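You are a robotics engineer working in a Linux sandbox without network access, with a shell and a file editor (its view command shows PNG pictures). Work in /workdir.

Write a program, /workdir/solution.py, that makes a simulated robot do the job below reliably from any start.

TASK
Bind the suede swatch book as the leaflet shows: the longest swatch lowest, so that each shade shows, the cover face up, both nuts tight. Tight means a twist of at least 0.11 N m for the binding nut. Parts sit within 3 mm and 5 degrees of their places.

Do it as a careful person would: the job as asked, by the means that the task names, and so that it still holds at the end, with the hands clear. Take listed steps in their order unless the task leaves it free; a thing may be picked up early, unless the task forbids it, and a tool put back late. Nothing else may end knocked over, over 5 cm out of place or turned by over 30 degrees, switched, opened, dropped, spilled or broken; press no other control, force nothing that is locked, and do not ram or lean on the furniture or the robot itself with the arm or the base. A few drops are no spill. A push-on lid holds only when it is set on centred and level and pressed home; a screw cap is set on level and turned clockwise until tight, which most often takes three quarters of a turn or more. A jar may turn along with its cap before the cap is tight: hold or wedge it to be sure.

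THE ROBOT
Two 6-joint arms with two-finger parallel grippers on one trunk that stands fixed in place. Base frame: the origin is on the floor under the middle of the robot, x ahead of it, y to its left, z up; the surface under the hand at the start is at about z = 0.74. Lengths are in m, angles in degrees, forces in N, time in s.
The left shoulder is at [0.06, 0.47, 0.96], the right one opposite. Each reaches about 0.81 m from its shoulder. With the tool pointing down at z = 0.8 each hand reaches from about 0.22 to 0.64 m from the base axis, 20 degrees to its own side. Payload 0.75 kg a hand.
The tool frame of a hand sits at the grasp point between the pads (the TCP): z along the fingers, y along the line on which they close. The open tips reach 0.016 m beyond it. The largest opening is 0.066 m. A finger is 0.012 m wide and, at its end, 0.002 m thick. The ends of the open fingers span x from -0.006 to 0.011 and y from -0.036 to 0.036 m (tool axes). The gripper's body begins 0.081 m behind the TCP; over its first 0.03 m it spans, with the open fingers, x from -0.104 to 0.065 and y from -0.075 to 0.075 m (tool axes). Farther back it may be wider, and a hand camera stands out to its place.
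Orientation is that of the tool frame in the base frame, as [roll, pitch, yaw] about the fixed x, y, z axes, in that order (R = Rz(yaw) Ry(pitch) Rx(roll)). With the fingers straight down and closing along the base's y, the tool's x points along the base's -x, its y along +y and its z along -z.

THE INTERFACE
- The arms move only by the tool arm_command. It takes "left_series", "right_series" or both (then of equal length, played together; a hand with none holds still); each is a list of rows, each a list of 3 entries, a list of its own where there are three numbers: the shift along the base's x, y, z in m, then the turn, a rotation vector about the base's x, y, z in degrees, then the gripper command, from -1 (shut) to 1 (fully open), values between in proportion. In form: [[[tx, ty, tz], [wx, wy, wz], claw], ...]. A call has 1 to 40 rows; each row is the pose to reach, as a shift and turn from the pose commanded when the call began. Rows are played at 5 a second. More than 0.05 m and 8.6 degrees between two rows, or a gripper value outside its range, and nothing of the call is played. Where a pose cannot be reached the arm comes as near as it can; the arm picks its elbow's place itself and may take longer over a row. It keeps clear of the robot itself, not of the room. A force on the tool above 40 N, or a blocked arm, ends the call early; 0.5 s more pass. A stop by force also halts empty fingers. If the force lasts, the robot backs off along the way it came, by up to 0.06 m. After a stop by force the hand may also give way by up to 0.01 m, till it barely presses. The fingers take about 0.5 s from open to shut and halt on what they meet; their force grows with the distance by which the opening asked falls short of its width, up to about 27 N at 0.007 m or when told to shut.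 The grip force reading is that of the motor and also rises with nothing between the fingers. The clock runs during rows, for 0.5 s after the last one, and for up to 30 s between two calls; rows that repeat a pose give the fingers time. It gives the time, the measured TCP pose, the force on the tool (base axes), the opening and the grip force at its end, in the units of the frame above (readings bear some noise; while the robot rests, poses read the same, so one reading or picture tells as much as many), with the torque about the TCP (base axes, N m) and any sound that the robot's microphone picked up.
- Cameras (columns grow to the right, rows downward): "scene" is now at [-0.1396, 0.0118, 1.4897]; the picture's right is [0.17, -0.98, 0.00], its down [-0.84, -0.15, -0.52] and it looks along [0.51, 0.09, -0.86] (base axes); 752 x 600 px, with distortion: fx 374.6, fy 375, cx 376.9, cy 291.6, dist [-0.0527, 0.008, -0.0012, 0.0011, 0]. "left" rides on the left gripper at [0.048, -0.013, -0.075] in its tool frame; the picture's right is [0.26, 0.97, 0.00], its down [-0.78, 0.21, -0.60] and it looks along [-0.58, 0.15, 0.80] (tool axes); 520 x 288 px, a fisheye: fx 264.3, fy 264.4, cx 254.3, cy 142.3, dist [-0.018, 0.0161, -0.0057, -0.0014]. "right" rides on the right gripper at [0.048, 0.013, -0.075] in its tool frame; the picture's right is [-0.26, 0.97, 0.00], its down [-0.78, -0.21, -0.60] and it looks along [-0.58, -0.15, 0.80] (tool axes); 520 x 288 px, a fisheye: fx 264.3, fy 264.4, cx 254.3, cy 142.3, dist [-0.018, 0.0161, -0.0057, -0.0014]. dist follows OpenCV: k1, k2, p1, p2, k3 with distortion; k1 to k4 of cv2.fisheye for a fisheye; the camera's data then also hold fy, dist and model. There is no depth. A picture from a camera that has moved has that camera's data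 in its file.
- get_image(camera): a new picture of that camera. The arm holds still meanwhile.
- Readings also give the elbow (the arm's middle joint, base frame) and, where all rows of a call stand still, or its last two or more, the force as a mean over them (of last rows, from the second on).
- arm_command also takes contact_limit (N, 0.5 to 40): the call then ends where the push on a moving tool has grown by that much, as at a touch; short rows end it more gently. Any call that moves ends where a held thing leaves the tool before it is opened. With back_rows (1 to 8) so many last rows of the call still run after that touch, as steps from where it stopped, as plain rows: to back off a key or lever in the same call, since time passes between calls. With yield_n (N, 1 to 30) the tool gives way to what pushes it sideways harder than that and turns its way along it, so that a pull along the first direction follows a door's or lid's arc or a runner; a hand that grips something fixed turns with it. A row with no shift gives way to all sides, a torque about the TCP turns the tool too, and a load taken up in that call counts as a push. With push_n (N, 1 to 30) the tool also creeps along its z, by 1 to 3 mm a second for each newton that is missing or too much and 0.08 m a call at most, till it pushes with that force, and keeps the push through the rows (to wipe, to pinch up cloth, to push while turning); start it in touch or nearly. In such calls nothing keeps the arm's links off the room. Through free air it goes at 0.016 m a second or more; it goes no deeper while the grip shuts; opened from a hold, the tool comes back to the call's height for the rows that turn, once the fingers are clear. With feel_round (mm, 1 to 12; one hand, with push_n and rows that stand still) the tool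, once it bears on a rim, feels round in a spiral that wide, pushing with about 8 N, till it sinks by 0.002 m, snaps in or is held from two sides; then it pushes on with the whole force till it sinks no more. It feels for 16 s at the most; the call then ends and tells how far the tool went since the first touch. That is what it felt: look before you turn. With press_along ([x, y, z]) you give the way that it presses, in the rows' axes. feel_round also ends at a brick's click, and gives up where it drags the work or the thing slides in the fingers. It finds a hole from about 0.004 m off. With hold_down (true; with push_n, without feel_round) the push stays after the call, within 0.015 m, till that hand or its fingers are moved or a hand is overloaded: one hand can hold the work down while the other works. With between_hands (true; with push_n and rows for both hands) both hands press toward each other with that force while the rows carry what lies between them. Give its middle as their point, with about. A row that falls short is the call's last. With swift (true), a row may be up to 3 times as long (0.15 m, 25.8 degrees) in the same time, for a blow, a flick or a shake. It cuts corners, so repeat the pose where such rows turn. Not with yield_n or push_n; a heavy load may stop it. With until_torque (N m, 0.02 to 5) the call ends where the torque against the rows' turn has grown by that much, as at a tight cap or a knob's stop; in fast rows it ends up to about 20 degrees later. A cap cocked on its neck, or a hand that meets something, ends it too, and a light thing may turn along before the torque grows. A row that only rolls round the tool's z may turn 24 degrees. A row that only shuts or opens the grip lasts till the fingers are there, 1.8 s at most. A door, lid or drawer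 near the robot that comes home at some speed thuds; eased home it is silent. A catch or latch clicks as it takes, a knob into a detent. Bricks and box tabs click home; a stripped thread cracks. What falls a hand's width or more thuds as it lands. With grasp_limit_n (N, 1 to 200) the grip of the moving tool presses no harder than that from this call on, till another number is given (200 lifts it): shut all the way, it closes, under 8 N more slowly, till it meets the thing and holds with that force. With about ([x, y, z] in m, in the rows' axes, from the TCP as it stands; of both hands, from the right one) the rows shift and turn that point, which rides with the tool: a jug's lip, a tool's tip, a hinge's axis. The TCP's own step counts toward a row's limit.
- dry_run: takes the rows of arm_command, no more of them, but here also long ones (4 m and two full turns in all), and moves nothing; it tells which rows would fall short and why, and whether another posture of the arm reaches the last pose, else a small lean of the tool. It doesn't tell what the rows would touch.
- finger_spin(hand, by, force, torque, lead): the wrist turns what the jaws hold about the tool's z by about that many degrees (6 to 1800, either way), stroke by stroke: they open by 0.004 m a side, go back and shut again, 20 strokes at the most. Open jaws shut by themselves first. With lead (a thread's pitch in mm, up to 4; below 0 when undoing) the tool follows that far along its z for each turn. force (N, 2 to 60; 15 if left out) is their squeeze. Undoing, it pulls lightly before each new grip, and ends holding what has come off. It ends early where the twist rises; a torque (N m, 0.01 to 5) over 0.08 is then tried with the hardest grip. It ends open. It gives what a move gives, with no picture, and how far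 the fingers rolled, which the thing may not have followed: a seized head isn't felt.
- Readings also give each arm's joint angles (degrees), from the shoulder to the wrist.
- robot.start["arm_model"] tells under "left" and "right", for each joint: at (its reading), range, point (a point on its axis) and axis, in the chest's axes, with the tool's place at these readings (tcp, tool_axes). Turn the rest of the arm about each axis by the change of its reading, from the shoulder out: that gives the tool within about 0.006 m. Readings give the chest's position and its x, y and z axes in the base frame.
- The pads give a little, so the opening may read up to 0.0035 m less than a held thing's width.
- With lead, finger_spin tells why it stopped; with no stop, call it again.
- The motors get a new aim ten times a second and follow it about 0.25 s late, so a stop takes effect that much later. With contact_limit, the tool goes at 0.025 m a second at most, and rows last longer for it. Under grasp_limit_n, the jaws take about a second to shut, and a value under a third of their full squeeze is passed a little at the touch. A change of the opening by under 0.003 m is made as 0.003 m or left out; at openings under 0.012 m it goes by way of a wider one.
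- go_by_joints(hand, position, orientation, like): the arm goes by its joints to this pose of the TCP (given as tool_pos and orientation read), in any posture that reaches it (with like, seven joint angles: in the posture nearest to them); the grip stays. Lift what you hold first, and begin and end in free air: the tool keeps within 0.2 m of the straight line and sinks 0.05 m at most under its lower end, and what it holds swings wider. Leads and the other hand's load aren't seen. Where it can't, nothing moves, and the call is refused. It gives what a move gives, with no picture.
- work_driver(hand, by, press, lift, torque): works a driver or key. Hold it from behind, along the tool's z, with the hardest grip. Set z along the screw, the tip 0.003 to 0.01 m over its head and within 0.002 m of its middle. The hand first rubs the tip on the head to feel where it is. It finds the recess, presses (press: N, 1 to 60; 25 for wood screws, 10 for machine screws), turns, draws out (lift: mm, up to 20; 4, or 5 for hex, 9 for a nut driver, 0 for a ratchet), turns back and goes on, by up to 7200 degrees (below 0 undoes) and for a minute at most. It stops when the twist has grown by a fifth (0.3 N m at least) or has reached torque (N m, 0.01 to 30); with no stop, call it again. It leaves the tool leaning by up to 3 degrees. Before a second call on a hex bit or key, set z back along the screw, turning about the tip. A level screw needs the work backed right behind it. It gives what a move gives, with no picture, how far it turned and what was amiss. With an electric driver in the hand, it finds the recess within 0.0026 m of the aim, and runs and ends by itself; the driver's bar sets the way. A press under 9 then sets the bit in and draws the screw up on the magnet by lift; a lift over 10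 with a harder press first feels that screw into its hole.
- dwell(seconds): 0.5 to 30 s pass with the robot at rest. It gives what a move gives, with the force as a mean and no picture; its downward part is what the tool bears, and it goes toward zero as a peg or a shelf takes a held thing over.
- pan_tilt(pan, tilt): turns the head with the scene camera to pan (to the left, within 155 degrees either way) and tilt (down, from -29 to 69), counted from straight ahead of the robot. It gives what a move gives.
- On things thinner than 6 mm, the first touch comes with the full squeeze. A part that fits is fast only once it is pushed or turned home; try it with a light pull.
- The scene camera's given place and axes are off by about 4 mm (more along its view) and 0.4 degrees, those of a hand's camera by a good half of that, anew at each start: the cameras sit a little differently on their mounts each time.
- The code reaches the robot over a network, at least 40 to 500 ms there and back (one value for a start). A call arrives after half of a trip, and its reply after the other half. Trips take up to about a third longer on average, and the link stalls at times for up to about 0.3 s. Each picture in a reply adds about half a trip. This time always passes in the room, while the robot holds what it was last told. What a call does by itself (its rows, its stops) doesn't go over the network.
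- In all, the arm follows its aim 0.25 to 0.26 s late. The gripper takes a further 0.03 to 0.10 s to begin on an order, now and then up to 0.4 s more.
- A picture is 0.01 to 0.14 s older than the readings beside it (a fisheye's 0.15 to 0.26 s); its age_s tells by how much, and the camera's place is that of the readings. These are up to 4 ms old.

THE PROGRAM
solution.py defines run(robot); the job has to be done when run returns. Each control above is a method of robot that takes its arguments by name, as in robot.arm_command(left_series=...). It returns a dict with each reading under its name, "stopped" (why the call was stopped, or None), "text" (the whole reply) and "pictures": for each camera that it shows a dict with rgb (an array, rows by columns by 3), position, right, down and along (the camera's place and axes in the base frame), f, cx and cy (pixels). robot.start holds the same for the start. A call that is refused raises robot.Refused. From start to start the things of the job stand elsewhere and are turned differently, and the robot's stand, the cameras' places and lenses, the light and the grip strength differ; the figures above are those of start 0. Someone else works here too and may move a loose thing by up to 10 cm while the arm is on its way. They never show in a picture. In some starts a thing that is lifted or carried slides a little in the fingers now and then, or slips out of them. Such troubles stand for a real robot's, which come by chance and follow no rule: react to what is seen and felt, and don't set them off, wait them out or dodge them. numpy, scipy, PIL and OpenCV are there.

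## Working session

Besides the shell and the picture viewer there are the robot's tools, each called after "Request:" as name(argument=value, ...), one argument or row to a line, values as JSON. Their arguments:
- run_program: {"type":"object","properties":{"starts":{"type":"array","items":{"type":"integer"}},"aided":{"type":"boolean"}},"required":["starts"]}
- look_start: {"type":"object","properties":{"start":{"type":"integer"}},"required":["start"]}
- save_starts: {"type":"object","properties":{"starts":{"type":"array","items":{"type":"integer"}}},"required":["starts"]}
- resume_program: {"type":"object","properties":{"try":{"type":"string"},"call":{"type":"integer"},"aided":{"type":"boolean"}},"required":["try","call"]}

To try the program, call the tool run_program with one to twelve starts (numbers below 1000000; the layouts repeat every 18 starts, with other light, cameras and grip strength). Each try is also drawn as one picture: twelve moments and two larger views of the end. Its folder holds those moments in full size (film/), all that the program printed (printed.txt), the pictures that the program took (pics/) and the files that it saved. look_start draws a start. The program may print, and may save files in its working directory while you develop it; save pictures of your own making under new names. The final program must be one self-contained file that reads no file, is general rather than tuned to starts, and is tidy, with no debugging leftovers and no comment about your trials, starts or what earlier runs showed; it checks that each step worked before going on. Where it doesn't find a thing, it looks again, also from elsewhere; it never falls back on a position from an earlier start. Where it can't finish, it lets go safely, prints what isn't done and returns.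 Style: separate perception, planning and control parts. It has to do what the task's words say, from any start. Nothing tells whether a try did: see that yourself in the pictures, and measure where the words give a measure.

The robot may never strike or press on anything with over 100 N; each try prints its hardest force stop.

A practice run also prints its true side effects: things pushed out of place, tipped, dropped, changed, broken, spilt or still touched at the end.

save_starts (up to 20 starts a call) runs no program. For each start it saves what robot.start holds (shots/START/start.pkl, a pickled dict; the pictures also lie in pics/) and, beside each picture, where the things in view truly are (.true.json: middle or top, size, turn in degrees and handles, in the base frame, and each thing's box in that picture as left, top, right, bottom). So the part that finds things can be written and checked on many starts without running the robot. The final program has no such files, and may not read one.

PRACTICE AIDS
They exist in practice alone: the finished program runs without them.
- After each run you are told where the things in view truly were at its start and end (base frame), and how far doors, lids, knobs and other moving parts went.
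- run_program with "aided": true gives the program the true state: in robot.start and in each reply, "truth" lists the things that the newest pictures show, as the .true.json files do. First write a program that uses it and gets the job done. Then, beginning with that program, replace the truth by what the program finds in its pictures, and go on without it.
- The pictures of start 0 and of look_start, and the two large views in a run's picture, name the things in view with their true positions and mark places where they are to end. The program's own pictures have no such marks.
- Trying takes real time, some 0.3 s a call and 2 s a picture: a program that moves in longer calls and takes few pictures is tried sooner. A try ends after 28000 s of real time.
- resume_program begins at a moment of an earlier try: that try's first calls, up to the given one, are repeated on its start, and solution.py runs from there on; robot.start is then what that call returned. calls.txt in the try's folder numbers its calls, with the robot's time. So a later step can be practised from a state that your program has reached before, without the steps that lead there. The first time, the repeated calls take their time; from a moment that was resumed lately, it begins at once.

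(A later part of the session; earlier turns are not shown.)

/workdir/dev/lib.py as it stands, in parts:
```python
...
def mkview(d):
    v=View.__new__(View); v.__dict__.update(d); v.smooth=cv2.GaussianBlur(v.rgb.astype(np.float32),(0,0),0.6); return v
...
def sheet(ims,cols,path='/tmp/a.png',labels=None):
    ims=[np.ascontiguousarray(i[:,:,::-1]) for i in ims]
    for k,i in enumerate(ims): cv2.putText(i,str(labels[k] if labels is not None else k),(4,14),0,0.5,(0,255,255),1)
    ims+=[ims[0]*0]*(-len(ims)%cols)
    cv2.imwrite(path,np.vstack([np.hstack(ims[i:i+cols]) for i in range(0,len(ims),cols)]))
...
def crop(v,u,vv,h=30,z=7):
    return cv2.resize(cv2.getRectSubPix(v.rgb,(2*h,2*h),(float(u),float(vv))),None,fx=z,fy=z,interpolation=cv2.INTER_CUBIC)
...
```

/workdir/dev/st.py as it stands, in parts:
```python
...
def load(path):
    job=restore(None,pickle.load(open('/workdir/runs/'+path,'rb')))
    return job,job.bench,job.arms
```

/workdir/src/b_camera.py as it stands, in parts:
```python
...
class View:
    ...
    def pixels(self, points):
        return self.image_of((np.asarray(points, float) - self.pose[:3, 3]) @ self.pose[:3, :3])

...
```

```bash
cd /workdir && cat src/d_shapes.py src/c_fit.py; cat dev/x18.py dev/lib.py
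```

```text
# ======================================================================================
# Perception: the shapes of the parts and of the fingers
# ======================================================================================

HOLE_X = (-0.023, 0.023)     # the holes and the posts, along a part's x
HOLE_RADIUS = 0.0035
POST_RADIUS = 0.003
POST_HEIGHT = 0.0458
NUT_RADIUS = 0.0096
NUT_HEIGHT = 0.012
BRASS = (0.62, 0.47, 0.16)
LEAFLET_SIZE = (0.42, 0.29)
LEAFLET_LEAN = 0.31          # how far back it lies for each unit of height
LEFT_EDGE, RIGHT_EDGE, HEAD_EDGE, TAIL_EDGE, FIRST, SECOND = range(6)      # the last two: holes or posts


class Flat:
    """A flat part. Its frame lies on its top face, midway between the holes, with x toward the tail.

    Its colour is given relative to the bare mat's; rest is the height at which it is laid out.
    """

    def __init__(self, name, length, colour, rest=MAT_Z + 0.0157, width=0.045, thick=0.0035, head=0.037, bevel=0.0):
        self.name, self.length, self.colour = name, length, np.array(colour, float)
        self.rest, self.width, self.thick, self.bevel = rest, width, thick, bevel
        self.head, self.tail, self.middle = -head, length - head, length / 2 - head

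    def reversed(self, frame):
        """The frame that the part would have on the same spot, with its ends exchanged."""
        return frame @ flat_pose(2 * self.middle, 0, 0, np.pi)

    def apart(self, first, second):
        """How far apart the part's corners are in two frames, whichever way round it lies."""
        corners = apply(first, self.corners())
        return min(np.linalg.norm(apply(end, self.corners()) - corners, axis=1).max()
                   for end in (second, self.reversed(second)))

    def corners(self):
        return np.array([[x, y, 0] for x, y in ((self.head, self.width / 2), (self.tail, self.width / 2),
                                               (self.tail, -self.width / 2), (self.head, -self.width / 2))])

    def sides(self, eye):
        a, b, c, d = self.corners()
        rows = np.vstack([stroke(a, b, (0, 1, 0), LEFT_EDGE), stroke(d, c, (0, -1, 0), RIGHT_EDGE),
                          stroke(a, d, (-1, 0, 0), HEAD_EDGE, 2), stroke(b, c, (1, 0, 0), TAIL_EDGE, 2)])
        return self._with_walls(rows, eye)

    def fixings(self, eye):
        angles = np.arange(16) * np.pi / 8
        return self._with_walls(np.vstack([arc((x, 0, 0), HOLE_RADIUS, angles, FIRST + n, hole=True)
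                                           for n, x in enumerate(HOLE_X)]), eye)

    def _with_walls(self, rows, eye):
        """Where a wall shows, the outline is its lower rim, and is less sure."""
        facing = ((eye - rows[:, :3]) * rows[:, 6:9]).sum(1) / eye[2]
        rows[:, :3] -= self.bevel * rows[:, 6:9] * (facing <= 0.1)[:, None]
        rows[facing > 0.1 * bool(self.bevel), 2] -= self.thick
        rows[facing > 0.1, 9] *= 0.3
        return rows

    def outline(self, eye):
        return np.vstack([self.sides(eye), self.fixings(eye)])


class Board(Flat):
    """The flat part that has posts where the others have holes."""

    def fixings(self, eye):
        return np.vstack([post_outline(post, POST_HEIGHT - self.thick, eye) for post in (0, 1)])


BOARD = Board('back board', 0.180, (0.31, 0.32, 0.34), rest=MAT_Z, thick=0.005)
SWATCHES = [Flat('brown swatch', 0.176, (0.51, 0.39, 0.33)), Flat('red swatch', 0.164, (0.74, 0.37, 0.37)),
            Flat('orange swatch', 0.152, (0.83, 0.52, 0.29)), Flat('beige swatch', 0.140, (0.99, 0.90, 0.77)),
            Flat('green swatch', 0.128, (0.43, 0.53, 0.39)), Flat('blue swatch', 0.116, (0.32, 0.39, 0.57)),
            Flat('grey swatch', 0.104, (0.73, 0.74, 0.77))]
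COVER = Flat('front cover', 0.092, (0.28, 0.28, 0.31))
TITLE_X = COVER.tail - 0.009
PLATE = Flat('binding plate', 0.068, BRASS, rest=MAT_Z + 0.015, width=0.020, thick=0.004, head=0.034, bevel=0.0005)
PILE = [BOARD] + SWATCHES + [COVER, PLATE]       # the book, from the bottom up
NUT = SimpleNamespace(name='nut', width=2 * NUT_RADIUS)


def top_of(part):
    """The height of a part's top face in the book. The book's frame is the board's, but down on the mat."""
    return sum(lower.thick for lower in PILE[:PILE.index(part) + 1])


def post_outline(post, height, eye):
    """Post 0 or 1, in the frame of a part above which it stands this high."""
    return np.vstack([cylinder(eye, (HOLE_X[post], 0), POST_RADIUS, height - 0.001, 0.003, FIRST + post),
                      arc((HOLE_X[post], 0, height), POST_RADIUS - 0.001, np.arange(12) * np.pi / 6, FIRST + post)])


def book_outline(top, posts):
    """The outline of the book and of its bare posts, in the frame of the part that lies uppermost."""
    def outline(eye):
        rows = [top.sides(eye)] + [post_outline(post, POST_HEIGHT - top_of(top), eye) for post in posts]
        if top is PLATE:
            rows.append(COVER.sides(eye + [0, 0, PLATE.thick]))
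            rows[-1][:, 2] -= PLATE.thick
        return np.vstack(rows)
    return outline


def leaflet_outline(eye):
    """The leaflet, in a frame at the middle of its foot with x to the back."""
    (wide, high), back = LEAFLET_SIZE, LEAFLET_SIZE[1] * LEAFLET_LEAN
    a, b, c, d = (0, wide / 2, 0), (back, wide / 2, high), (back, -wide / 2, high), (0, -wide / 2, 0)
    return np.vstack([stroke(a, b, (0, 1, 0), 0, 1, 0.012), stroke(b, c, (0, 0, 1), 1, 1, 0.012),
                      stroke(d, c, (0, -1, 0), 2, 1, 0.012)])


def nut_outline(eye):
    """A nut, in a frame at the middle of its underside."""
    toward = np.arctan2(eye[1], eye[0])
    half = np.arccos(min(1.0, NUT_RADIUS / np.hypot(eye[0], eye[1])))
    dome = arc((0, 0, NUT_HEIGHT - 0.002), NUT_RADIUS - 0.0004, toward + np.linspace(half, 2 * np.pi - half, 24), 0)
    return np.vstack([dome, arc((0, 0, 0), NUT_RADIUS, toward + np.linspace(-half, half, int(14 * half)), 1)])


# How a nut may rest: its own frame in a level one on the mat under its middle. On its side, its dome is toward x.
STANDING = np.eye(4)
ON_ITS_SIDE = pose(about(1, np.pi / 2), (-NUT_HEIGHT / 2, 0, NUT_RADIUS))
ON_ITS_HEAD = pose(about(1, np.pi), (0, 0, NUT_HEIGHT))


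def resting_outline(attitude):
    """The outline of a nut that rests in the given attitude."""
    rings = (0, NUT_RADIUS), (NUT_HEIGHT - 0.002, NUT_RADIUS - 0.0004), (NUT_HEIGHT - 0.0003, NUT_RADIUS / 2)
    points = np.vstack([arc((0, 0, z), radius, np.arange(24) * np.pi / 12, 0)[:, :3] for z, radius in rings])
    points = apply(attitude, points)
    middle = points.mean(0)

    def outline(eye):
        seen = (points - eye) @ np.linalg.svd((middle - eye)[None])[2].T
        rim = points[cv2.convexHull((seen[:, 1:] / seen[:, :1]).astype(np.float32), returnPoints=False)[:, 0]]
        return np.vstack([stroke(a, b, (a + b) / 2 - middle, 0, 1, 0.001) for a, b in zip(rim, np.roll(rim, 1, 0))])
    return outline


def finger_corners(opening, side):
    """A fingertip's two corners, and a point up each of the edges that run from them, in the tool's frame."""
    corners = np.array([[0.0097, 0.0002, 0.0169], [-0.0003, -0.0001, 0.0162],
                        [0.0152, 0.0133, -0.0117], [-0.0130, 0.0033, -0.0199]])
    return (corners + [0, opening / 2, 0]) * [1, side, 1]


def fingers_outline(opening):
    rows = []
    for side in (-1, 1):
        near, far, outer, back = finger_corners(opening, side)
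        rows += [stroke(near, far, (0, 0, 1), side + 1, 2, 0.001), stroke(far, back, (-1, 0, 0), side + 1),
                 stroke(near, outer, (0.5, 0.5 * side, 0.7), side + 1)]
    return np.vstack(rows)


def hide_fingers(view, tool, opening):
    reach = np.linspace(0, 1, 10)[:, None]
    for side in (-1, 1):
        near, far, outer, back = finger_corners(opening, side)
        rim = np.vstack([near + 2.6 * (outer - near) * reach[::-1], far + 2.4 * (back - far) * reach])
        pixels = view.pixels(apply(tool, rim))
        wide = pixels[0] + 600 * (pixels[0] - pixels[1]) / np.linalg.norm(pixels[0] - pixels[1])
        shape = np.vstack([pixels, pixels[-1] + [0, 600], wide]).round().astype(np.int32)
        cv2.fillPoly(view.hidden, [shape], 255)
        cv2.polylines(view.hidden, [shape], True, 255, 3)
    view.fingers = view.hidden.copy()


def hide_load(view, part, frame):
    if part is NUT:
        rim = nut_outline(apply(inverse(frame), view.pose[:3, 3]))[:, :3]
    else:
        corners = part.corners()
        rim = np.vstack([np.linspace(a, b, 12) for a, b in zip(corners, np.roll(corners, -1, 0))])
    shape = view.pixels(apply(frame, rim)).round().astype(np.int32)
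    cv2.fillPoly(view.hidden, [shape], 255)
    cv2.polylines(view.hidden, [shape], True, 255, 7)


# ======================================================================================
# Perception: fitting the outlines of known shapes to pictures
# ======================================================================================

def stroke(start, end, outward, group, weight=1.0, spacing=0.002):
    """Points along a straight edge. A row holds place, direction, outward side, weight and group."""
    start, end = np.asarray(start, float), np.asarray(end, float)
    length = np.linalg.norm(end - start)
    count = max(3, int(length / spacing))
    places = start + (end - start) * ((np.arange(count) + 0.5) / count)[:, None]
    return np.hstack([places, np.tile([*(end - start) / length, *outward, weight, group], (count, 1))])


def arc(centre, radius, angles, group, weight=1.0, hole=False):
    """Points along a level circle, in the form that stroke gives."""
    out = np.stack([np.cos(angles), np.sin(angles), 0 * angles], 1)
    return np.hstack([np.asarray(centre) + radius * out, np.cross([0, 0, 1], out), -out if hole else out,
                      np.tile([weight, group], (len(angles), 1))])


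def cylinder(eye, centre, radius, top, foot, group):
    """The outline of an upright cylinder as it is seen from eye."""
    toward = np.arctan2(eye[1] - centre[1], eye[0] - centre[0])
    half = np.arccos(min(1.0, radius / np.hypot(eye[0] - centre[0], eye[1] - centre[1])))
    count = int(10 + 1400 * radius)
    rows = [arc((*centre, top), radius, toward + np.linspace(half, 2 * np.pi - half, count), group)]
    if half > 0.6:
        for angle in (toward - half, toward + half):
            out = np.array([np.cos(angle), np.sin(angle), 0])
            rows.append(stroke((*centre, foot) + radius * out, (*centre, top) + radius * out, out, group))
    return np.vstack(rows)


def nearest_edges(view, pixels, normals, span):
    """How far along its normal each pixel's likeliest edge lies, and how clear that edge is (0 to 1)."""
    offsets = np.arange(-span - 1, span + 1.01, 0.5)
    line = pixels[:, None] + normals[:, None] * offsets[:, None]
    side = normals[:, None, ::-1] * [0.8, -0.8]
    profile = (view.sample(line - side) + view.sample(line) + view.sample(line + side)) / 3
    slope = np.linalg.norm(profile[:, 2:] - profile[:, :-2], axis=2)
    before, here, after = slope[:, :-2], slope[:, 1:-1], slope[:, 2:]
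    contrast = here / (profile[:, 2:-2].mean(2) + 40)
    clear = contrast ** 2 / (contrast ** 2 + 0.06 ** 2) * ((here >= before) & (here > after))
    offsets = offsets[2:-2]
    best = np.arange(len(pixels)), np.argmax(clear * contrast ** 0.35 * np.exp(-(offsets / span) ** 2), 1)
    fine = 0.25 * (after - before)[best] / np.maximum((2 * here - before - after)[best], 1e-6)
    return offsets[best[1]] + np.clip(fine, -0.25, 0.25), clear[best]


class Fit:
    """The pose at which a shape's outline agrees best with some views.

    outline(eye) gives the rows of the outline seen from eye, in the shape's frame; spread
    is how far the pose may be off along and about the axes of that frame.
    """

    def __init__(self, views, outline, guess, spread, spans=(6, 4, 3, 2, 2)):
        self.frame = guess
        prior = np.diag(1 / np.asarray(spread, float) ** 2)
        for span in spans:
            found = [self._matches(view, outline, span) for view in views]
            slopes, misses, clear, weights, groups = (np.concatenate(part) for part in zip(*found))
            off, step = gap(inverse(guess) @ self.frame, np.eye(4)), np.zeros(6)
            for scale in (span, span / 2, span / 4, span / 4):
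                trust = weights * clear / (1 + ((misses - slopes @ step) / scale) ** 2) ** 2 / 0.5 ** 2
                step = np.linalg.solve((slopes.T * trust) @ slopes + prior, (slopes.T * trust) @ misses - prior @ off)
            self.frame = self.frame @ nudged(np.eye(4), step)
        self.groups = groups.astype(int)
        self.agree = clear * np.exp(-((misses - slopes @ step) / 0.9) ** 2)

    def _matches(self, view, outline, span):
        rows = outline(apply(inverse(self.frame), view.pose[:3, 3]))
        rows = rows[view.shows(view.pixels(apply(self.frame, rows[:, :3])), span + 1)]
        places, tiny = rows[:, :3], 1e-5
        pixels = view.pixels(apply(self.frame, places))
        beside = [view.pixels(apply(self.frame, places + tiny * axis)) for axis in np.eye(3)]
        moved = (np.stack(beside, 2) - pixels[..., None]) / tiny
        normals = np.einsum('nij,nj->ni', moved, rows[:, 3:6])[:, ::-1] * [1, -1]
        normals /= np.linalg.norm(normals, axis=1, keepdims=True) + 1e-9
        slope = np.einsum('ni,nij->nj', normals, moved)
        outward = np.where((slope * rows[:, 6:9]).sum(1, keepdims=True) < 0, -1, 1)
        misses, clear = nearest_edges(view, pixels, normals * outward, span)
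        return np.hstack([slope, np.cross(places, slope)]) * outward, misses, clear, rows[:, 9], rows[:, 10]

    def support(self, *groups):
        """The share of the visible points of these groups that lie on a clear edge; NaN if too few show."""
        chosen = np.isin(self.groups, groups) if groups else np.ones(len(self.groups), bool)
        return float(self.agree[chosen].mean()) if chosen.sum() >= 4 else np.nan


def contrast_along(view, outline, guess, steps, reach):
    """For each step away from guess, how unlike the colours are that the outline parts there."""
    rows = outline(apply(inverse(guess), view.pose[:3, 3]))
    rows = rows[np.argsort(rows[:, 10], kind='stable')][::1 + len(rows) // 160]
    centre = view.pixels(apply(guess, rows[:, :3]))
    normals = (view.pixels(apply(guess, rows[:, :3] + 1e-5 * rows[:, 3:6])) - centre)[:, ::-1] * [1, -1]
    normals *= reach / (np.linalg.norm(normals, axis=1, keepdims=True) + 1e-12)
    pixels = view.pixels(apply(guess @ steps, rows[:, :3]))
    first, second = view.sample(pixels + normals), view.sample(pixels - normals)
    contrast = np.linalg.norm(first - second, axis=2) / ((first + second).mean(2) / 2 + 40)
    seen = view.shows(pixels) * rows[:, 9]
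    return (seen * contrast / (contrast + 0.2)).sum(1) / (seen.sum(1) + 0.1 * rows[:, 9].sum())


def likeliest(views, outline, guess, steps, reach=2.5):
    """The frame, of those that lie the given steps from guess, at which the outline stands out the most."""
    return guess @ steps[np.argmax(sum(contrast_along(view, outline, guess, steps, reach) for view in views))]


def steps_within(x=0.0, y=0.0, z=0.0, yaw=0.0, nod=0.0, pitch=0.001, lever=0.06):
    """A lattice of frames: shifts, turns about z and nods about y."""
    def ticks(most, tick):
        return np.arange(-np.floor(most / tick + 1e-6), most / tick + 1e-6) * tick
    angle = pitch / lever
    steps = lattice_of(*(ticks(most, pitch) for most in (x, y, z)), ticks(yaw, angle), ticks(nod, 2 * angle))
    return pose(about(2, steps[:, 3]) @ about(1, steps[:, 4]), steps[:, :3])
def nut_truth(reply): return [(np.round(np.array(t['centre'])*1000).astype(int).tolist(),t.get('tilt'),t['yaw']) for t in reply.get('truth') or [] if t['name']=='binding nut']
def shots(job,label,yaws):
    H,b=job.hands,job.bench; nut=b.nuts[-1]; views=H.close_views(nut[:3,3]); arm=H.working
    for y in yaws:
        tool=hand_pose(nut[0,3]+0.085*np.cos(y),nut[1,3]+0.085*np.sin(y),CARRY_Z,y,0)
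        if np.isfinite(posture_cost(arm,tool)):
            try: H.travel(arm,tool); views.append(arm.look())
            except Setback: pass
    side=max((fit_resting(views[:2],ON_ITS_SIDE,nut@flat_pose(0,0,0,y),0.02) for y in np.arange(12)*np.pi/12),key=lambda f:f.support())
    up=fit_resting(views[:2],STANDING,nut,0.02)
    LOG.append(('nut',label,[v.n for v in views],nut,nut_truth(arm.reply)))
    print(label,'side %.2f up %.2f'%(side.support(),up.support()),nut[:2,3]*1000,nut_truth(arm.reply))
    return side,up
def run(robot):
    try:
        job=Job(robot); H,b,N=job.hands,job.bench,job.nuts; job._get_ready(); dump(job,'ready.pkl')
        b.nuts.sort(key=lambda n:-np.linalg.norm(n[:2,3]-[.4,.1]))
        side,up=shots(job,'up',[]); b.nuts[-1]=levelled(up.frame,MAT_Z)
        att=ON_ITS_HEAD
        for label,sign in (('side1',-1),('head',0),('side2',1),('up2',0)):
            nut=b.nuts[-1]; t=best_tipping(b,job.arms,nut,att)
            if t is None: print('no tipping'); break
            moved=t.goal@t.end@inverse(t.grasp); axis=moved[:3,2]; dome=np.arctan2(axis[1],axis[0])+(np.pi if sign>0 else 0)
            print(' ',t.arm.side,'cost %.1f'%t.cost,'leans %.0f %.0f'%(np.degrees(np.arcsin(t.grasp[2,0])),np.degrees(np.arcsin(t.end[2,0]))),'dome %.0f'%np.degrees(wrap(dome)))
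            N.tip_over(nut,att,t)
            side,up=shots(job,label,[dome,dome+np.pi] if sign else []); LOG.append(('dome',dome))
            if sign:
                f=levelled(side.frame,MAT_Z)
                if np.cos(yaw_of(f)-dome)*sign<0: f=f@flat_pose(0,0,0,np.pi)
                b.nuts[-1],att=f,ON_ITS_SIDE
            else: b.nuts[-1],att=levelled(up.frame,MAT_Z),ON_ITS_HEAD
    except Exception: print(traceback.format_exc()[-500:])
    save()
import glob,pickle,sys,json
for f in sorted(glob.glob('/workdir/src/[a-y]_*.py')): exec(compile(open(f).read(),f,'exec'))
np.set_printoptions(precision=2,suppress=True,linewidth=220,sign=' ',floatmode='fixed')
rp=lambda r,s: pose(Rotation.from_euler('xyz',r[s+'_orientation'],degrees=True).as_matrix(),r[s+'_tool_pos'])
def mkview(d):
    v=View.__new__(View); v.__dict__.update(d); v.smooth=cv2.GaussianBlur(v.rgb.astype(np.float32),(0,0),0.6); return v
def views(path):
    return [(mkview(e[2]),)+tuple(e[3:])+(e[1],) for e in pickle.load(open(path,'rb')) if e[0]=='view']
def sheet(ims,cols,path='/tmp/a.png',labels=None):
    ims=[np.ascontiguousarray(i[:,:,::-1]) for i in ims]
    for k,i in enumerate(ims): cv2.putText(i,str(labels[k] if labels is not None else k),(4,14),0,0.5,(0,255,255),1)
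    ims+=[ims[0]*0]*(-len(ims)%cols)
    cv2.imwrite(path,np.vstack([np.hstack(ims[i:i+cols]) for i in range(0,len(ims),cols)]))
def ortho(v,frame,half,res=0.0001):
    "resample the picture on the xy plane of frame"
    xs=np.arange(-half[0],half[0],res); ys=np.arange(half[1],-half[1],-res)
    X,Y=np.meshgrid(xs,ys); px=v.pixels(apply(frame,np.stack([X,Y,0*X],-1).reshape(-1,3))).reshape(X.shape+(2,)).astype(np.float32)
    return cv2.remap(v.rgb,px,None,cv2.INTER_CUBIC)
def crop(v,u,vv,h=30,z=7):
    return cv2.resize(cv2.getRectSubPix(v.rgb,(2*h,2*h),(float(u),float(vv))),None,fx=z,fy=z,interpolation=cv2.INTER_CUBIC)
def draw(v,outline,frame,z=2,im=None,col=(0,255,255),box=None):
    box=box or (0,0,v.rgb.shape[1],v.rgb.shape[0])
    if im is None: im=cv2.resize(v.rgb[box[1]:box[3],box[0]:box[2]],None,fx=z,fy=z,interpolation=cv2.INTER_CUBIC)
    for q in v.pixels(apply(frame,outline(apply(inverse(frame),v.pose[:3,3]))[:,:3])): cv2.circle(im,(int((q[0]-box[0]+.5)*z),int((q[1]-box[1]+.5)*z)),0 if z<3 else 1,col,-1)
    return im
def show(F): return np.array([*(F[:3,3]*1000),*np.degrees(turn_of(F[:3,:3]@about(2,-yaw_of(F))))[:2],np.degrees(yaw_of(F))])
def tframe(t,part):
    yaw=np.radians(t['yaw']); return flat_pose(*t['centre'][:2],part.rest+part.thick,yaw)@shift(-(part.head+part.tail)/2)
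def plot(panels,w=1400,h=110,path='/tmp/a.png'):
    "panels: list of (label,[series...]); all series of a panel share a scale"
    out=[]
    for label,ss in panels:
        im=np.full((h,w,3),255,np.uint8); lo=min(np.nanmin(s) for s in ss); hi=max(np.nanmax(s) for s in ss)+1e-9
        for s,c in zip(ss,((0,0,0),(0,0,255),(255,0,0),(0,150,0))):
            p=np.stack([np.linspace(5,w-5,len(s)),h-5-(np.asarray(s)-lo)/(hi-lo)*(h-10)],1).astype(np.int32); cv2.polylines(im,[p],False,c,1,cv2.LINE_AA)
        cv2.putText(im,'%s [%.2f %.2f]'%(label,lo,hi),(4,12),0,0.45,(0,90,0),1); im[-1]=160; out.append(im)
    cv2.imwrite(path,np.vstack(out))
```

```bash
cd /workdir && cat > dev/t69.py <<'EOF'
from lib import *
ims=[];labs=[]
for s in (307,209,204,305):
    L=pickle.load(open('/workdir/runs/061_start%d/log.pkl'%s,'rb'))
    V={}
    for e in L:
        if e[0]=='view': V[e[2].get('n')]=mkview(e[2])
    for e in L:
        if e[0]=='nut':
            _,label,ns,nut,truth=e
            tr=[t for t in truth]
            t=min(tr,key=lambda t:np.linalg.norm(np.array(t[0][:2])/1000-nut[:2,3])) if tr else None
            print(s,label,ns,t)
            row=[]
            for n in ns:
                v=V[n]; p=np.array(t[0])/1000 if t else nut[:3,3]
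                u=v.pixels(p[None])[0]; row.append(crop(v,u[0],u[1],28,3)); labs.append('%d %s'%(s,label))
            while len(row)<4: row.append(row[0]*0); labs.append('')
            ims+=row
sheet(ims,8,'/tmp/a.png',labs)
EOF
cd dev && python t69.py; cat hook.py; cat ../src/b_camera.py | sed -n 1,120p
```

```text
307 up [11, 12] ([327, 46, 746], 0, -24.0)
307 side1 [16, 17, 18, 19] ([337, 53, 746], 180, 123.0)
307 head [23, 24] None
307 side2 [28, 29, 30, 31] ([365, 72, 749], 89, 155.0)
307 up2 [35, 36] ([365, 68, 746], 0, -32.0)
209 up [13, 14] ([372, 17, 746], 0, 153.0)
209 side1 [18, 19, 20] ([368, 15, 749], 89, -88.0)
209 head [24, 25] None
209 side2 [29, 30, 31] ([366, 15, 749], 89, 91.0)
209 up2 [35, 36] ([363, 13, 746], 0, 154.0)
204 up [13, 14] ([479, 177, 746], 0, 116.0)
204 side1 [18, 19, 20, 21] ([490, 184, 749], 89, 0.0)
204 head [26, 27] ([382, 139, 746], 180, -172.0)
204 side2 [31, 32, 33, 34] ([383, 137, 749], 89, 124.0)
204 up2 [38, 39] ([384, 141, 746], 0, 98.0)
305 up [13, 14] ([332, 189, 746], 0, -80.0)
305 side1 [18, 19, 20, 21] ([330, 184, 749], 89, -29.0)
305 head [25, 26] ([332, 187, 746], 180, 142.0)
305 side2 [30, 31, 32, 33] ([326, 183, 749], 89, 150.0)
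305 up2 [37, 38] ([324, 185, 746], 0, -83.0)

import pickle,time as _time,traceback
LOG=[]; NV=[0]
np.set_printoptions(precision=1,suppress=True,linewidth=220,floatmode='fixed')
def show(F): return np.array([*(F[:3,3]*1000),*np.degrees(turn_of(F[:3,:3]@about(2,-yaw_of(F))))[:2],np.degrees(yaw_of(F))])
def sg(g): return np.array([*(g[:3]*1000),*np.degrees(g[3:])])
TRACE=[]
def tr(*a): TRACE.append(' '.join(str(x) for x in a))
_look=Arm.look
def look(self,*a,**k):
    nf=len(self.calibration.fixes) and self.calibration.fixes[-1]; v=_look(self,*a,**k); v.fixed=bool(self.calibration.fixes) and self.calibration.fixes[-1] is not nf; v.n=NV[0]; NV[0]+=1
    LOG.append(('view',self.side,{x:y for x,y in v.__dict__.items() if x!='smooth'},self.tool,self.width,self.reply['time']))
    if not v.fixed: tr('  view',v.n,'not fixed')
    return v
Arm.look=look
def save(): pickle.dump(LOG,open('log.pkl','wb')); open('trace.txt','w').write('\n'.join(TRACE)+'\n')
LASTFIT=[None]
_sup=supported
def supported(fit,*d): LASTFIT[0]=fit; return _sup(fit,*d)
def _wrapfind(name):
    f=globals()[name]
    def g(view,*a):
        r=f(view,*a); guess=[x for x in a if isinstance(x,np.ndarray)][0]; fit=LASTFIT[0]
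        view=view[-1] if isinstance(view,list) else view; view=getattr(view,'view',view); LOG.append(('find',name,view.n,[getattr(x,'name',x) for x in a],r))
        tr('  %s v%d %s'%(name,view.n,getattr(a[0],'name','')),'NONE' if r is None else show(inverse(guess)@r),' '.join('%.2f'%fit.support(k) for k in range(6)))
        return r
    globals()[name]=g
for _n in ('find_flat','find_held','find_book','find_nut','find_nut_on_post','find_astray'): _wrapfind(_n)
_lib=lies_in_book
def lies_in_book(view,part,book):
    r=_lib(view,part,book); f=LASTFIT[0]; tr('  lies_in_book',r,show(inverse(book@shift(z=top_of(part)))@f.frame),'%.2f'%f.support(0,1)); return r
_wig=Arm.wiggle
def wiggle(self,a): _wig(self,a); tr('    wiggle F',self.force)
Arm.wiggle=wiggle
_glide=Arm.glide
def glide(self,target,point,*a,**k):
    _glide(self,target,point,*a,**k); tr('    glide z%.1f'%((target[2,3]-MAT_Z)*1000),show(inverse(target)@self.tool@point),'F',self.force)
Arm.glide=glide
def _wrapm(cls,name):
    f=getattr(cls,name)
    def g(self,*a,**k):
        arm=[x for x in a if isinstance(x,Arm)]
        tr(name,*[getattr(x,'name',None) or x.side for x in a if isinstance(x,(Arm,Flat))],*(['t=%.0f'%arm[0].reply['time'],'stretch %.3f'%arm[0].kin.stretch(arm[0].joints)] if arm else []))
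        try: r=f(self,*a,**k)
        except Exception as e: tr(' !',name,repr(e)); raise
        if r is not None: tr(' ->',name,r)
        return r
    setattr(cls,name,g)
for _c,_ns in ((Hands,('lay_down','calibrate')),(FlatWork,('take','_enter_posts','put_on_posts','_work_down')),(NutWork,('hold_book','take','_enter_post','start_on_post','_wrench','tighten'))):
    for _n in _ns: _wrapm(_c,_n)
def tru(reply): return [int(t['yaw']) for t in reply.get('truth') or [] if ('nut' in t['name'] and t['centre'][2]>.76) or 'plate'==t['name'][-5:]] or ''
_roll=Arm.roll
def roll(self,angle,point=None):
    _roll(self,angle,point); tr('    roll %.0f to %.0f Tz %.2f Fz %.0f w %.1f'%(np.degrees(angle),np.degrees(self.joints[5]),self.twist,self.force[2],self.width*1000),'g%.0f'%self.reply[self.side+'_finger_force'],tru(self.reply),*[v for k,v in self.reply.items() if 'sound' in k])
Arm.roll=roll
_wb=NutWork._wind_back
def _wind_back(self,hold,post,nut):
    r=_wb(self,hold,post,nut); tr('  left %.1f'%((self.bench.capped[post]-NUT_SEAT)*1000),'off post',(r[:2,3]-self.bench.post_tip(post)[:2,3])*1000,'holder',(apply(hold.holder.tool,TIP)-apply(self.bench.book@hold.pose,TIP))*1000); return r
NutWork._wind_back=_wind_back
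def dump(job,path):
    r=job.hands.robot; job.hands.robot=None; keep=[a.reply for a in job.arms]
    st={'arms':[{k:(v.__dict__ if k in('calibration','lattice') else v) for k,v in a.__dict__.items() if k not in('robot','kin','reply','held','last_view','partner')} for a in job.arms]}
    job.hands.robot=r
    for a,d in zip(job.arms,st['arms']): d['held']=a.held and ((PILE+[NUT]).index(a.held[0]),a.held[1])
    for a in st['arms']: a['calibration']={k:v for k,v in a['calibration'].items() if k!='kinematics'}
    b=job.bench; st.update(kin=[a.kin.__dict__ for a in job.arms],book=b.book,leaflet=b.leaflet,top=PILE.index(b.top),loose={PILE.index(p):f for p,f in b.loose.items()},nuts=b.nuts,capped=b.capped,
        stands={PILE.index(p):[x.__dict__ for x in s] for p,s in b.stands.items()},head=job.hands.head_error,ready=job.ready,tight=job.tight,holding=job.hands.holding and job.hands.holding.side,working=job.hands.working and job.hands.working.side)
    pickle.dump(st,open(path,'wb'))
def restore(robot,st):
    def mk(cls,d): o=cls.__new__(cls); o.__dict__.update(d); return o
    lat=mk(Lattice,st['arms'][0]['lattice']); arms=[]
    for d,k in zip(st['arms'],st['kin']):
        kin=mk(Kinematics,dict({'mirror':np.ones(6)},**k)); a=mk(Arm,dict({'shunned':[]},**d)); a.robot,a.kin,a.lattice,a.held=robot,kin,lat,None; a.calibration=mk(Calibration,dict(d['calibration'],kinematics=kin)); a.reply={'time':0}; a.held=d.get('held') and ((PILE+[NUT])[d['held'][0]],d['held'][1]); arms.append(a)
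    arms[0].partner,arms[1].partner=arms[::-1]
    b=Bench(); b.capped=st.get('capped',{}); b.book,b.leaflet,b.top,b.nuts=st['book'],st['leaflet'],PILE[st['top']],st['nuts']; b.loose={PILE[i]:f for i,f in st['loose'].items()}; b.stands={PILE[i]:[mk(Block,x) for x in s] for i,s in st['stands'].items()}
    h=mk(Hands,dict(robot=robot,bench=b,holding={'left':arms[0],'right':arms[1],None:None}[st.get('holding')],arms=arms,head_error=st['head'],working={'left':arms[0],'right':arms[1],None:None}[st['working']]))
    return mk(Job,dict(hands=h,bench=b,arms=arms,ready=st.get('ready',True),tight=st.get('tight',set()),flats=FlatWork(h),nuts=NutWork(h)))

JOB=[None]
def things(reply,names=None): return '; '.join('%s %d %d %d y%d t%d'%(t['name'].split()[0] if 'nut' not in t['name'] else 'nut',*[1000*c for c in t['centre']],t['yaw'],t.get('tilt',0)) for t in reply.get('truth') or [] if 'rack' not in t['name'] and 'rest' not in t['name'] and 'leaflet' not in t['name'])
_persist=Job._persist
def persist(self,step,*a):
    JOB[0]=self; name=step.__name__+''.join(str(getattr(x,'name',x)).split()[0] for x in a); t=max(x.reply['time'] for x in self.arms)
    tr('=====',name,'t=%.1f'%t)
    if self.bench.book is not None and self.ready: dump(self,'st%s.pkl'%name)
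    return _persist(self,step,*a)
Job._persist=persist
_afresh=Job._start_afresh
def afresh(self,**k):
    t=max(x.reply['time'] for x in self.arms); print('  at t=%.1f'%t); tr('##### afresh t=%.1f'%t,things(max((x.reply for x in self.arms),key=lambda r:r['time']))); dump(self,'af%d.pkl'%t)
    return _afresh(self,**k)
Job._start_afresh=afresh
_stock=Job._take_stock
def stock(self,*a):
    r=_stock(self,*a); b=self.bench; tr('stock book',None if r is None else show(r)[[0,1,5]],*['%s %s'%(p.name.split()[0],show(f@shift(p.middle))[[0,1,2,5]]) for p,f in b.loose.items()],'nuts',*[n[:2,3]*1000 for n in b.nuts]); return r
Job._take_stock=stock
_imp=Sighting.improve
def improve(self,search,*a):
    m=self.merit; _imp(self,search,*a)
    if m<SURE: TRACE[-1]+=' %s %.2f'%(next((x.name.split()[0] for x in a if isinstance(x,Flat)),'nuts'),self.merit)
Sighting.improve=improve
_sinit=Survey.__init__
def sinit(self,view,*a):
    if not hasattr(view,'n'): view.n=NV[0]; NV[0]+=1; LOG.append(('view','scene',{x:y for x,y in view.__dict__.items() if x!='smooth'},None,0,0))
    tr('  survey v%d'%view.n); _sinit(self,view,*a)
Survey.__init__=sinit
_Sinit=Setback.__init__
def Sinit(self,*a): _Sinit(self,*a); tr('  SETBACK',*a)
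Setback.__init__=Sinit
_run=run
def run(robot):
    try: _run(robot)
    except Exception: print(traceback.format_exc()[-700:])
    finally: save()


# ======================================================================================
# Perception: cameras, the mat's grid, and where the hands truly are
# ======================================================================================

class View:
    """A picture with its lens and its camera's pose (x right, y down, z along the view)."""

    def __init__(self, picture):
        self.rgb = picture['rgb']
        self.focal = np.array([picture['f'], picture.get('fy', picture['f'])])
        self.centre = np.array([picture['cx'], picture['cy']])
        self.dist = np.asarray(picture['dist'], float)
        self.fisheye = picture['model'] == 'fisheye'
        axes = orthonormal(np.stack([picture['right'], picture['down'], picture['along']], 1))
        self.pose = pose(axes, picture['position'])
        self.smooth = cv2.GaussianBlur(self.rgb.astype(np.float32), (0, 0), 0.6)
        self.hidden = np.zeros(self.rgb.shape[:2], np.uint8)     # by the fingers or by what they hold
        self.fingers = self.hidden.copy()                        # by the fingers alone

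    def _bend(self, angle):
        k, s = self.dist, angle * angle
        return angle * (1 + s * (k[0] + s * (k[1] + s * (k[2] + s * k[3]))))

    def _distort(self, flat):
        k, x, y = self.dist, flat[..., 0], flat[..., 1]
        s = np.minimum(x * x + y * y, 3.0)
        g = 1 + s * (k[0] + s * (k[1] + s * k[4]))
        return np.stack([x * g + 2 * k[2] * x * y + k[3] * (s + 2 * x * x),
                         y * g + k[2] * (s + 2 * y * y) + 2 * k[3] * x * y], -1)

    def image_of(self, local):
        """Pixels of points that are given in the camera's frame."""
        if self.fisheye:
            radius = np.hypot(local[..., 0], local[..., 1]) + 1e-12
            angle = np.minimum(np.arctan2(radius, local[..., 2]), 1.45)
            flat = local[..., :2] * (self._bend(angle) / radius)[..., None]
        else:
            flat = self._distort(local[..., :2] / np.maximum(local[..., 2:], 1e-3))
        return flat * self.focal + self.centre

    def pixels(self, points):
        return self.image_of((np.asarray(points, float) - self.pose[:3, 3]) @ self.pose[:3, :3])

    def rays(self, pixels):
        """Unit directions of pixels in the camera's frame."""
        seen = (np.asarray(pixels, float) - self.centre) / self.focal
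        if self.fisheye:
            bent = np.hypot(seen[..., 0], seen[..., 1]) + 1e-12
            angle = bent.copy()
            for _ in range(6):
                angle += bent - self._bend(angle)
            return np.concatenate([seen * (np.sin(angle) / bent)[..., None], np.cos(angle)[..., None]], -1)
        flat = seen.copy()
        for _ in range(10):
            flat += seen - self._distort(flat)
        rays = np.concatenate([flat, np.ones(flat.shape[:-1] + (1,))], -1)
        return rays / np.linalg.norm(rays, axis=-1, keepdims=True)

    def on_level(self, pixels, z):
        rays = self.rays(pixels) @ self.pose[:3, :3].T
        return self.pose[:3, 3] + rays * ((z - self.pose[2, 3]) / np.minimum(rays[..., 2:], -1e-3))

    def sample(self, pixels, image=None):
        image = self.smooth if image is None else image
        where = np.asarray(pixels, np.float32).reshape(-1, 2)
        count = len(where)
        where = np.concatenate([where, np.zeros((-count % 256 + 256, 2), np.float32)]).reshape(-1, 256, 2)
        values = cv2.remap(image, where, None, cv2.INTER_LINEAR, borderMode=cv2.BORDER_REPLICATE)
        return values.reshape((-1,) + image.shape[2:])[:count].reshape(np.shape(pixels)[:-1] + image.shape[2:])

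    def shows(self, pixels, border=2):
        """Which pixels lie in the picture and clear of what is known to be in the way."""
        height, width = self.hidden.shape
        u, v = pixels[..., 0], pixels[..., 1]
        inside = (u > border) & (u < width - 1 - border) & (v > border) & (v < height - 1 - border)
        return inside & (self.sample(pixels, self.hidden) == 0)


def grid_lines(rgb):
    """Points on thin dark lines over a pale ground: their pixels, directions and strengths."""
    level = np.log(cv2.GaussianBlur(rgb.astype(np.float32).mean(2), (0, 0), 0.9) + 4)
    gx, gy = (cv2.Sobel(level, cv2.CV_32F, a, 1 - a, ksize=1) / 2 for a in (1, 0))
    xx, yy = (cv2.Sobel(level, cv2.CV_32F, a, 2 - a, ksize=1) for a in (2, 0))
    xy = cv2.Sobel(level, cv2.CV_32F, 1, 1, ksize=3) / 4
    root = np.hypot((xx - yy) / 2, xy)
    across, along = (xx + yy) / 2 + root, (xx + yy) / 2 - root
    angle = 0.5 * np.arctan2(2 * xy, xx - yy)
    nx, ny = np.cos(angle), np.sin(angle)
    offset = -(gx * nx + gy * ny) / np.maximum(across, 1e-6)
    soft = cv2.GaussianBlur(rgb, (0, 0), 1.2).astype(np.float32)
    box = np.ones((7, 7), np.uint8)
    darkest, palest = cv2.erode(level, box), cv2.dilate(level, box)
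    colour = cv2.dilate((soft.max(2) - soft.min(2)) / (soft.max(2) + 1), box)
    line = ((across > 0.006) & (np.abs(along) < 0.4 * across) & (np.abs(offset * nx) < 0.55)
            & (np.abs(offset * ny) < 0.55) & (palest - darkest < 0.42) & (darkest > np.log(52)) & (colour < 0.3))
    line[:3] = line[-3:] = line[:, :3] = line[:, -3:] = False
    v, u = np.nonzero(line)
    cos2, sin2 = (cv2.GaussianBlur((np.maximum(across, 0) * f(2 * angle)).astype(np.float32), (0, 0), 1.0)[v, u]
                  for f in (np.cos, np.sin))
    normal = 0.5 * np.arctan2(sin2, cos2)
    return (np.stack([u + (offset * nx)[v, u], v + (offset * ny)[v, u]], 1),
            np.stack([np.sin(normal), -np.cos(normal)], 1), across[v, u])


def grid_fix(view, loose):
    """The camera's pose from the mat's grid, up to whole squares, starting from view.pose.

    The fit begins on a few squares and spreads as far as its own certainty allows. It returns
    the pose, its covariance and, per axis, the strength of each of five neighbouring lines.
    """
    start = view.pose
    pixels, heading, strength = grid_lines(view.rgb)
    rays = view.rays(pixels)
    steep = -(rays @ start[:3, :3].T)[:, 2]
    keep = (steep > 0.4) & (steep ** 2 * view.focal[0] * GRID / (start[2, 3] - MAT_Z) > 5.5) & view.shows(pixels)
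    pixels, heading, strength, rays = pixels[keep], heading[keep], strength[keep], rays[keep]
    if len(pixels) < 200:
        return None
```

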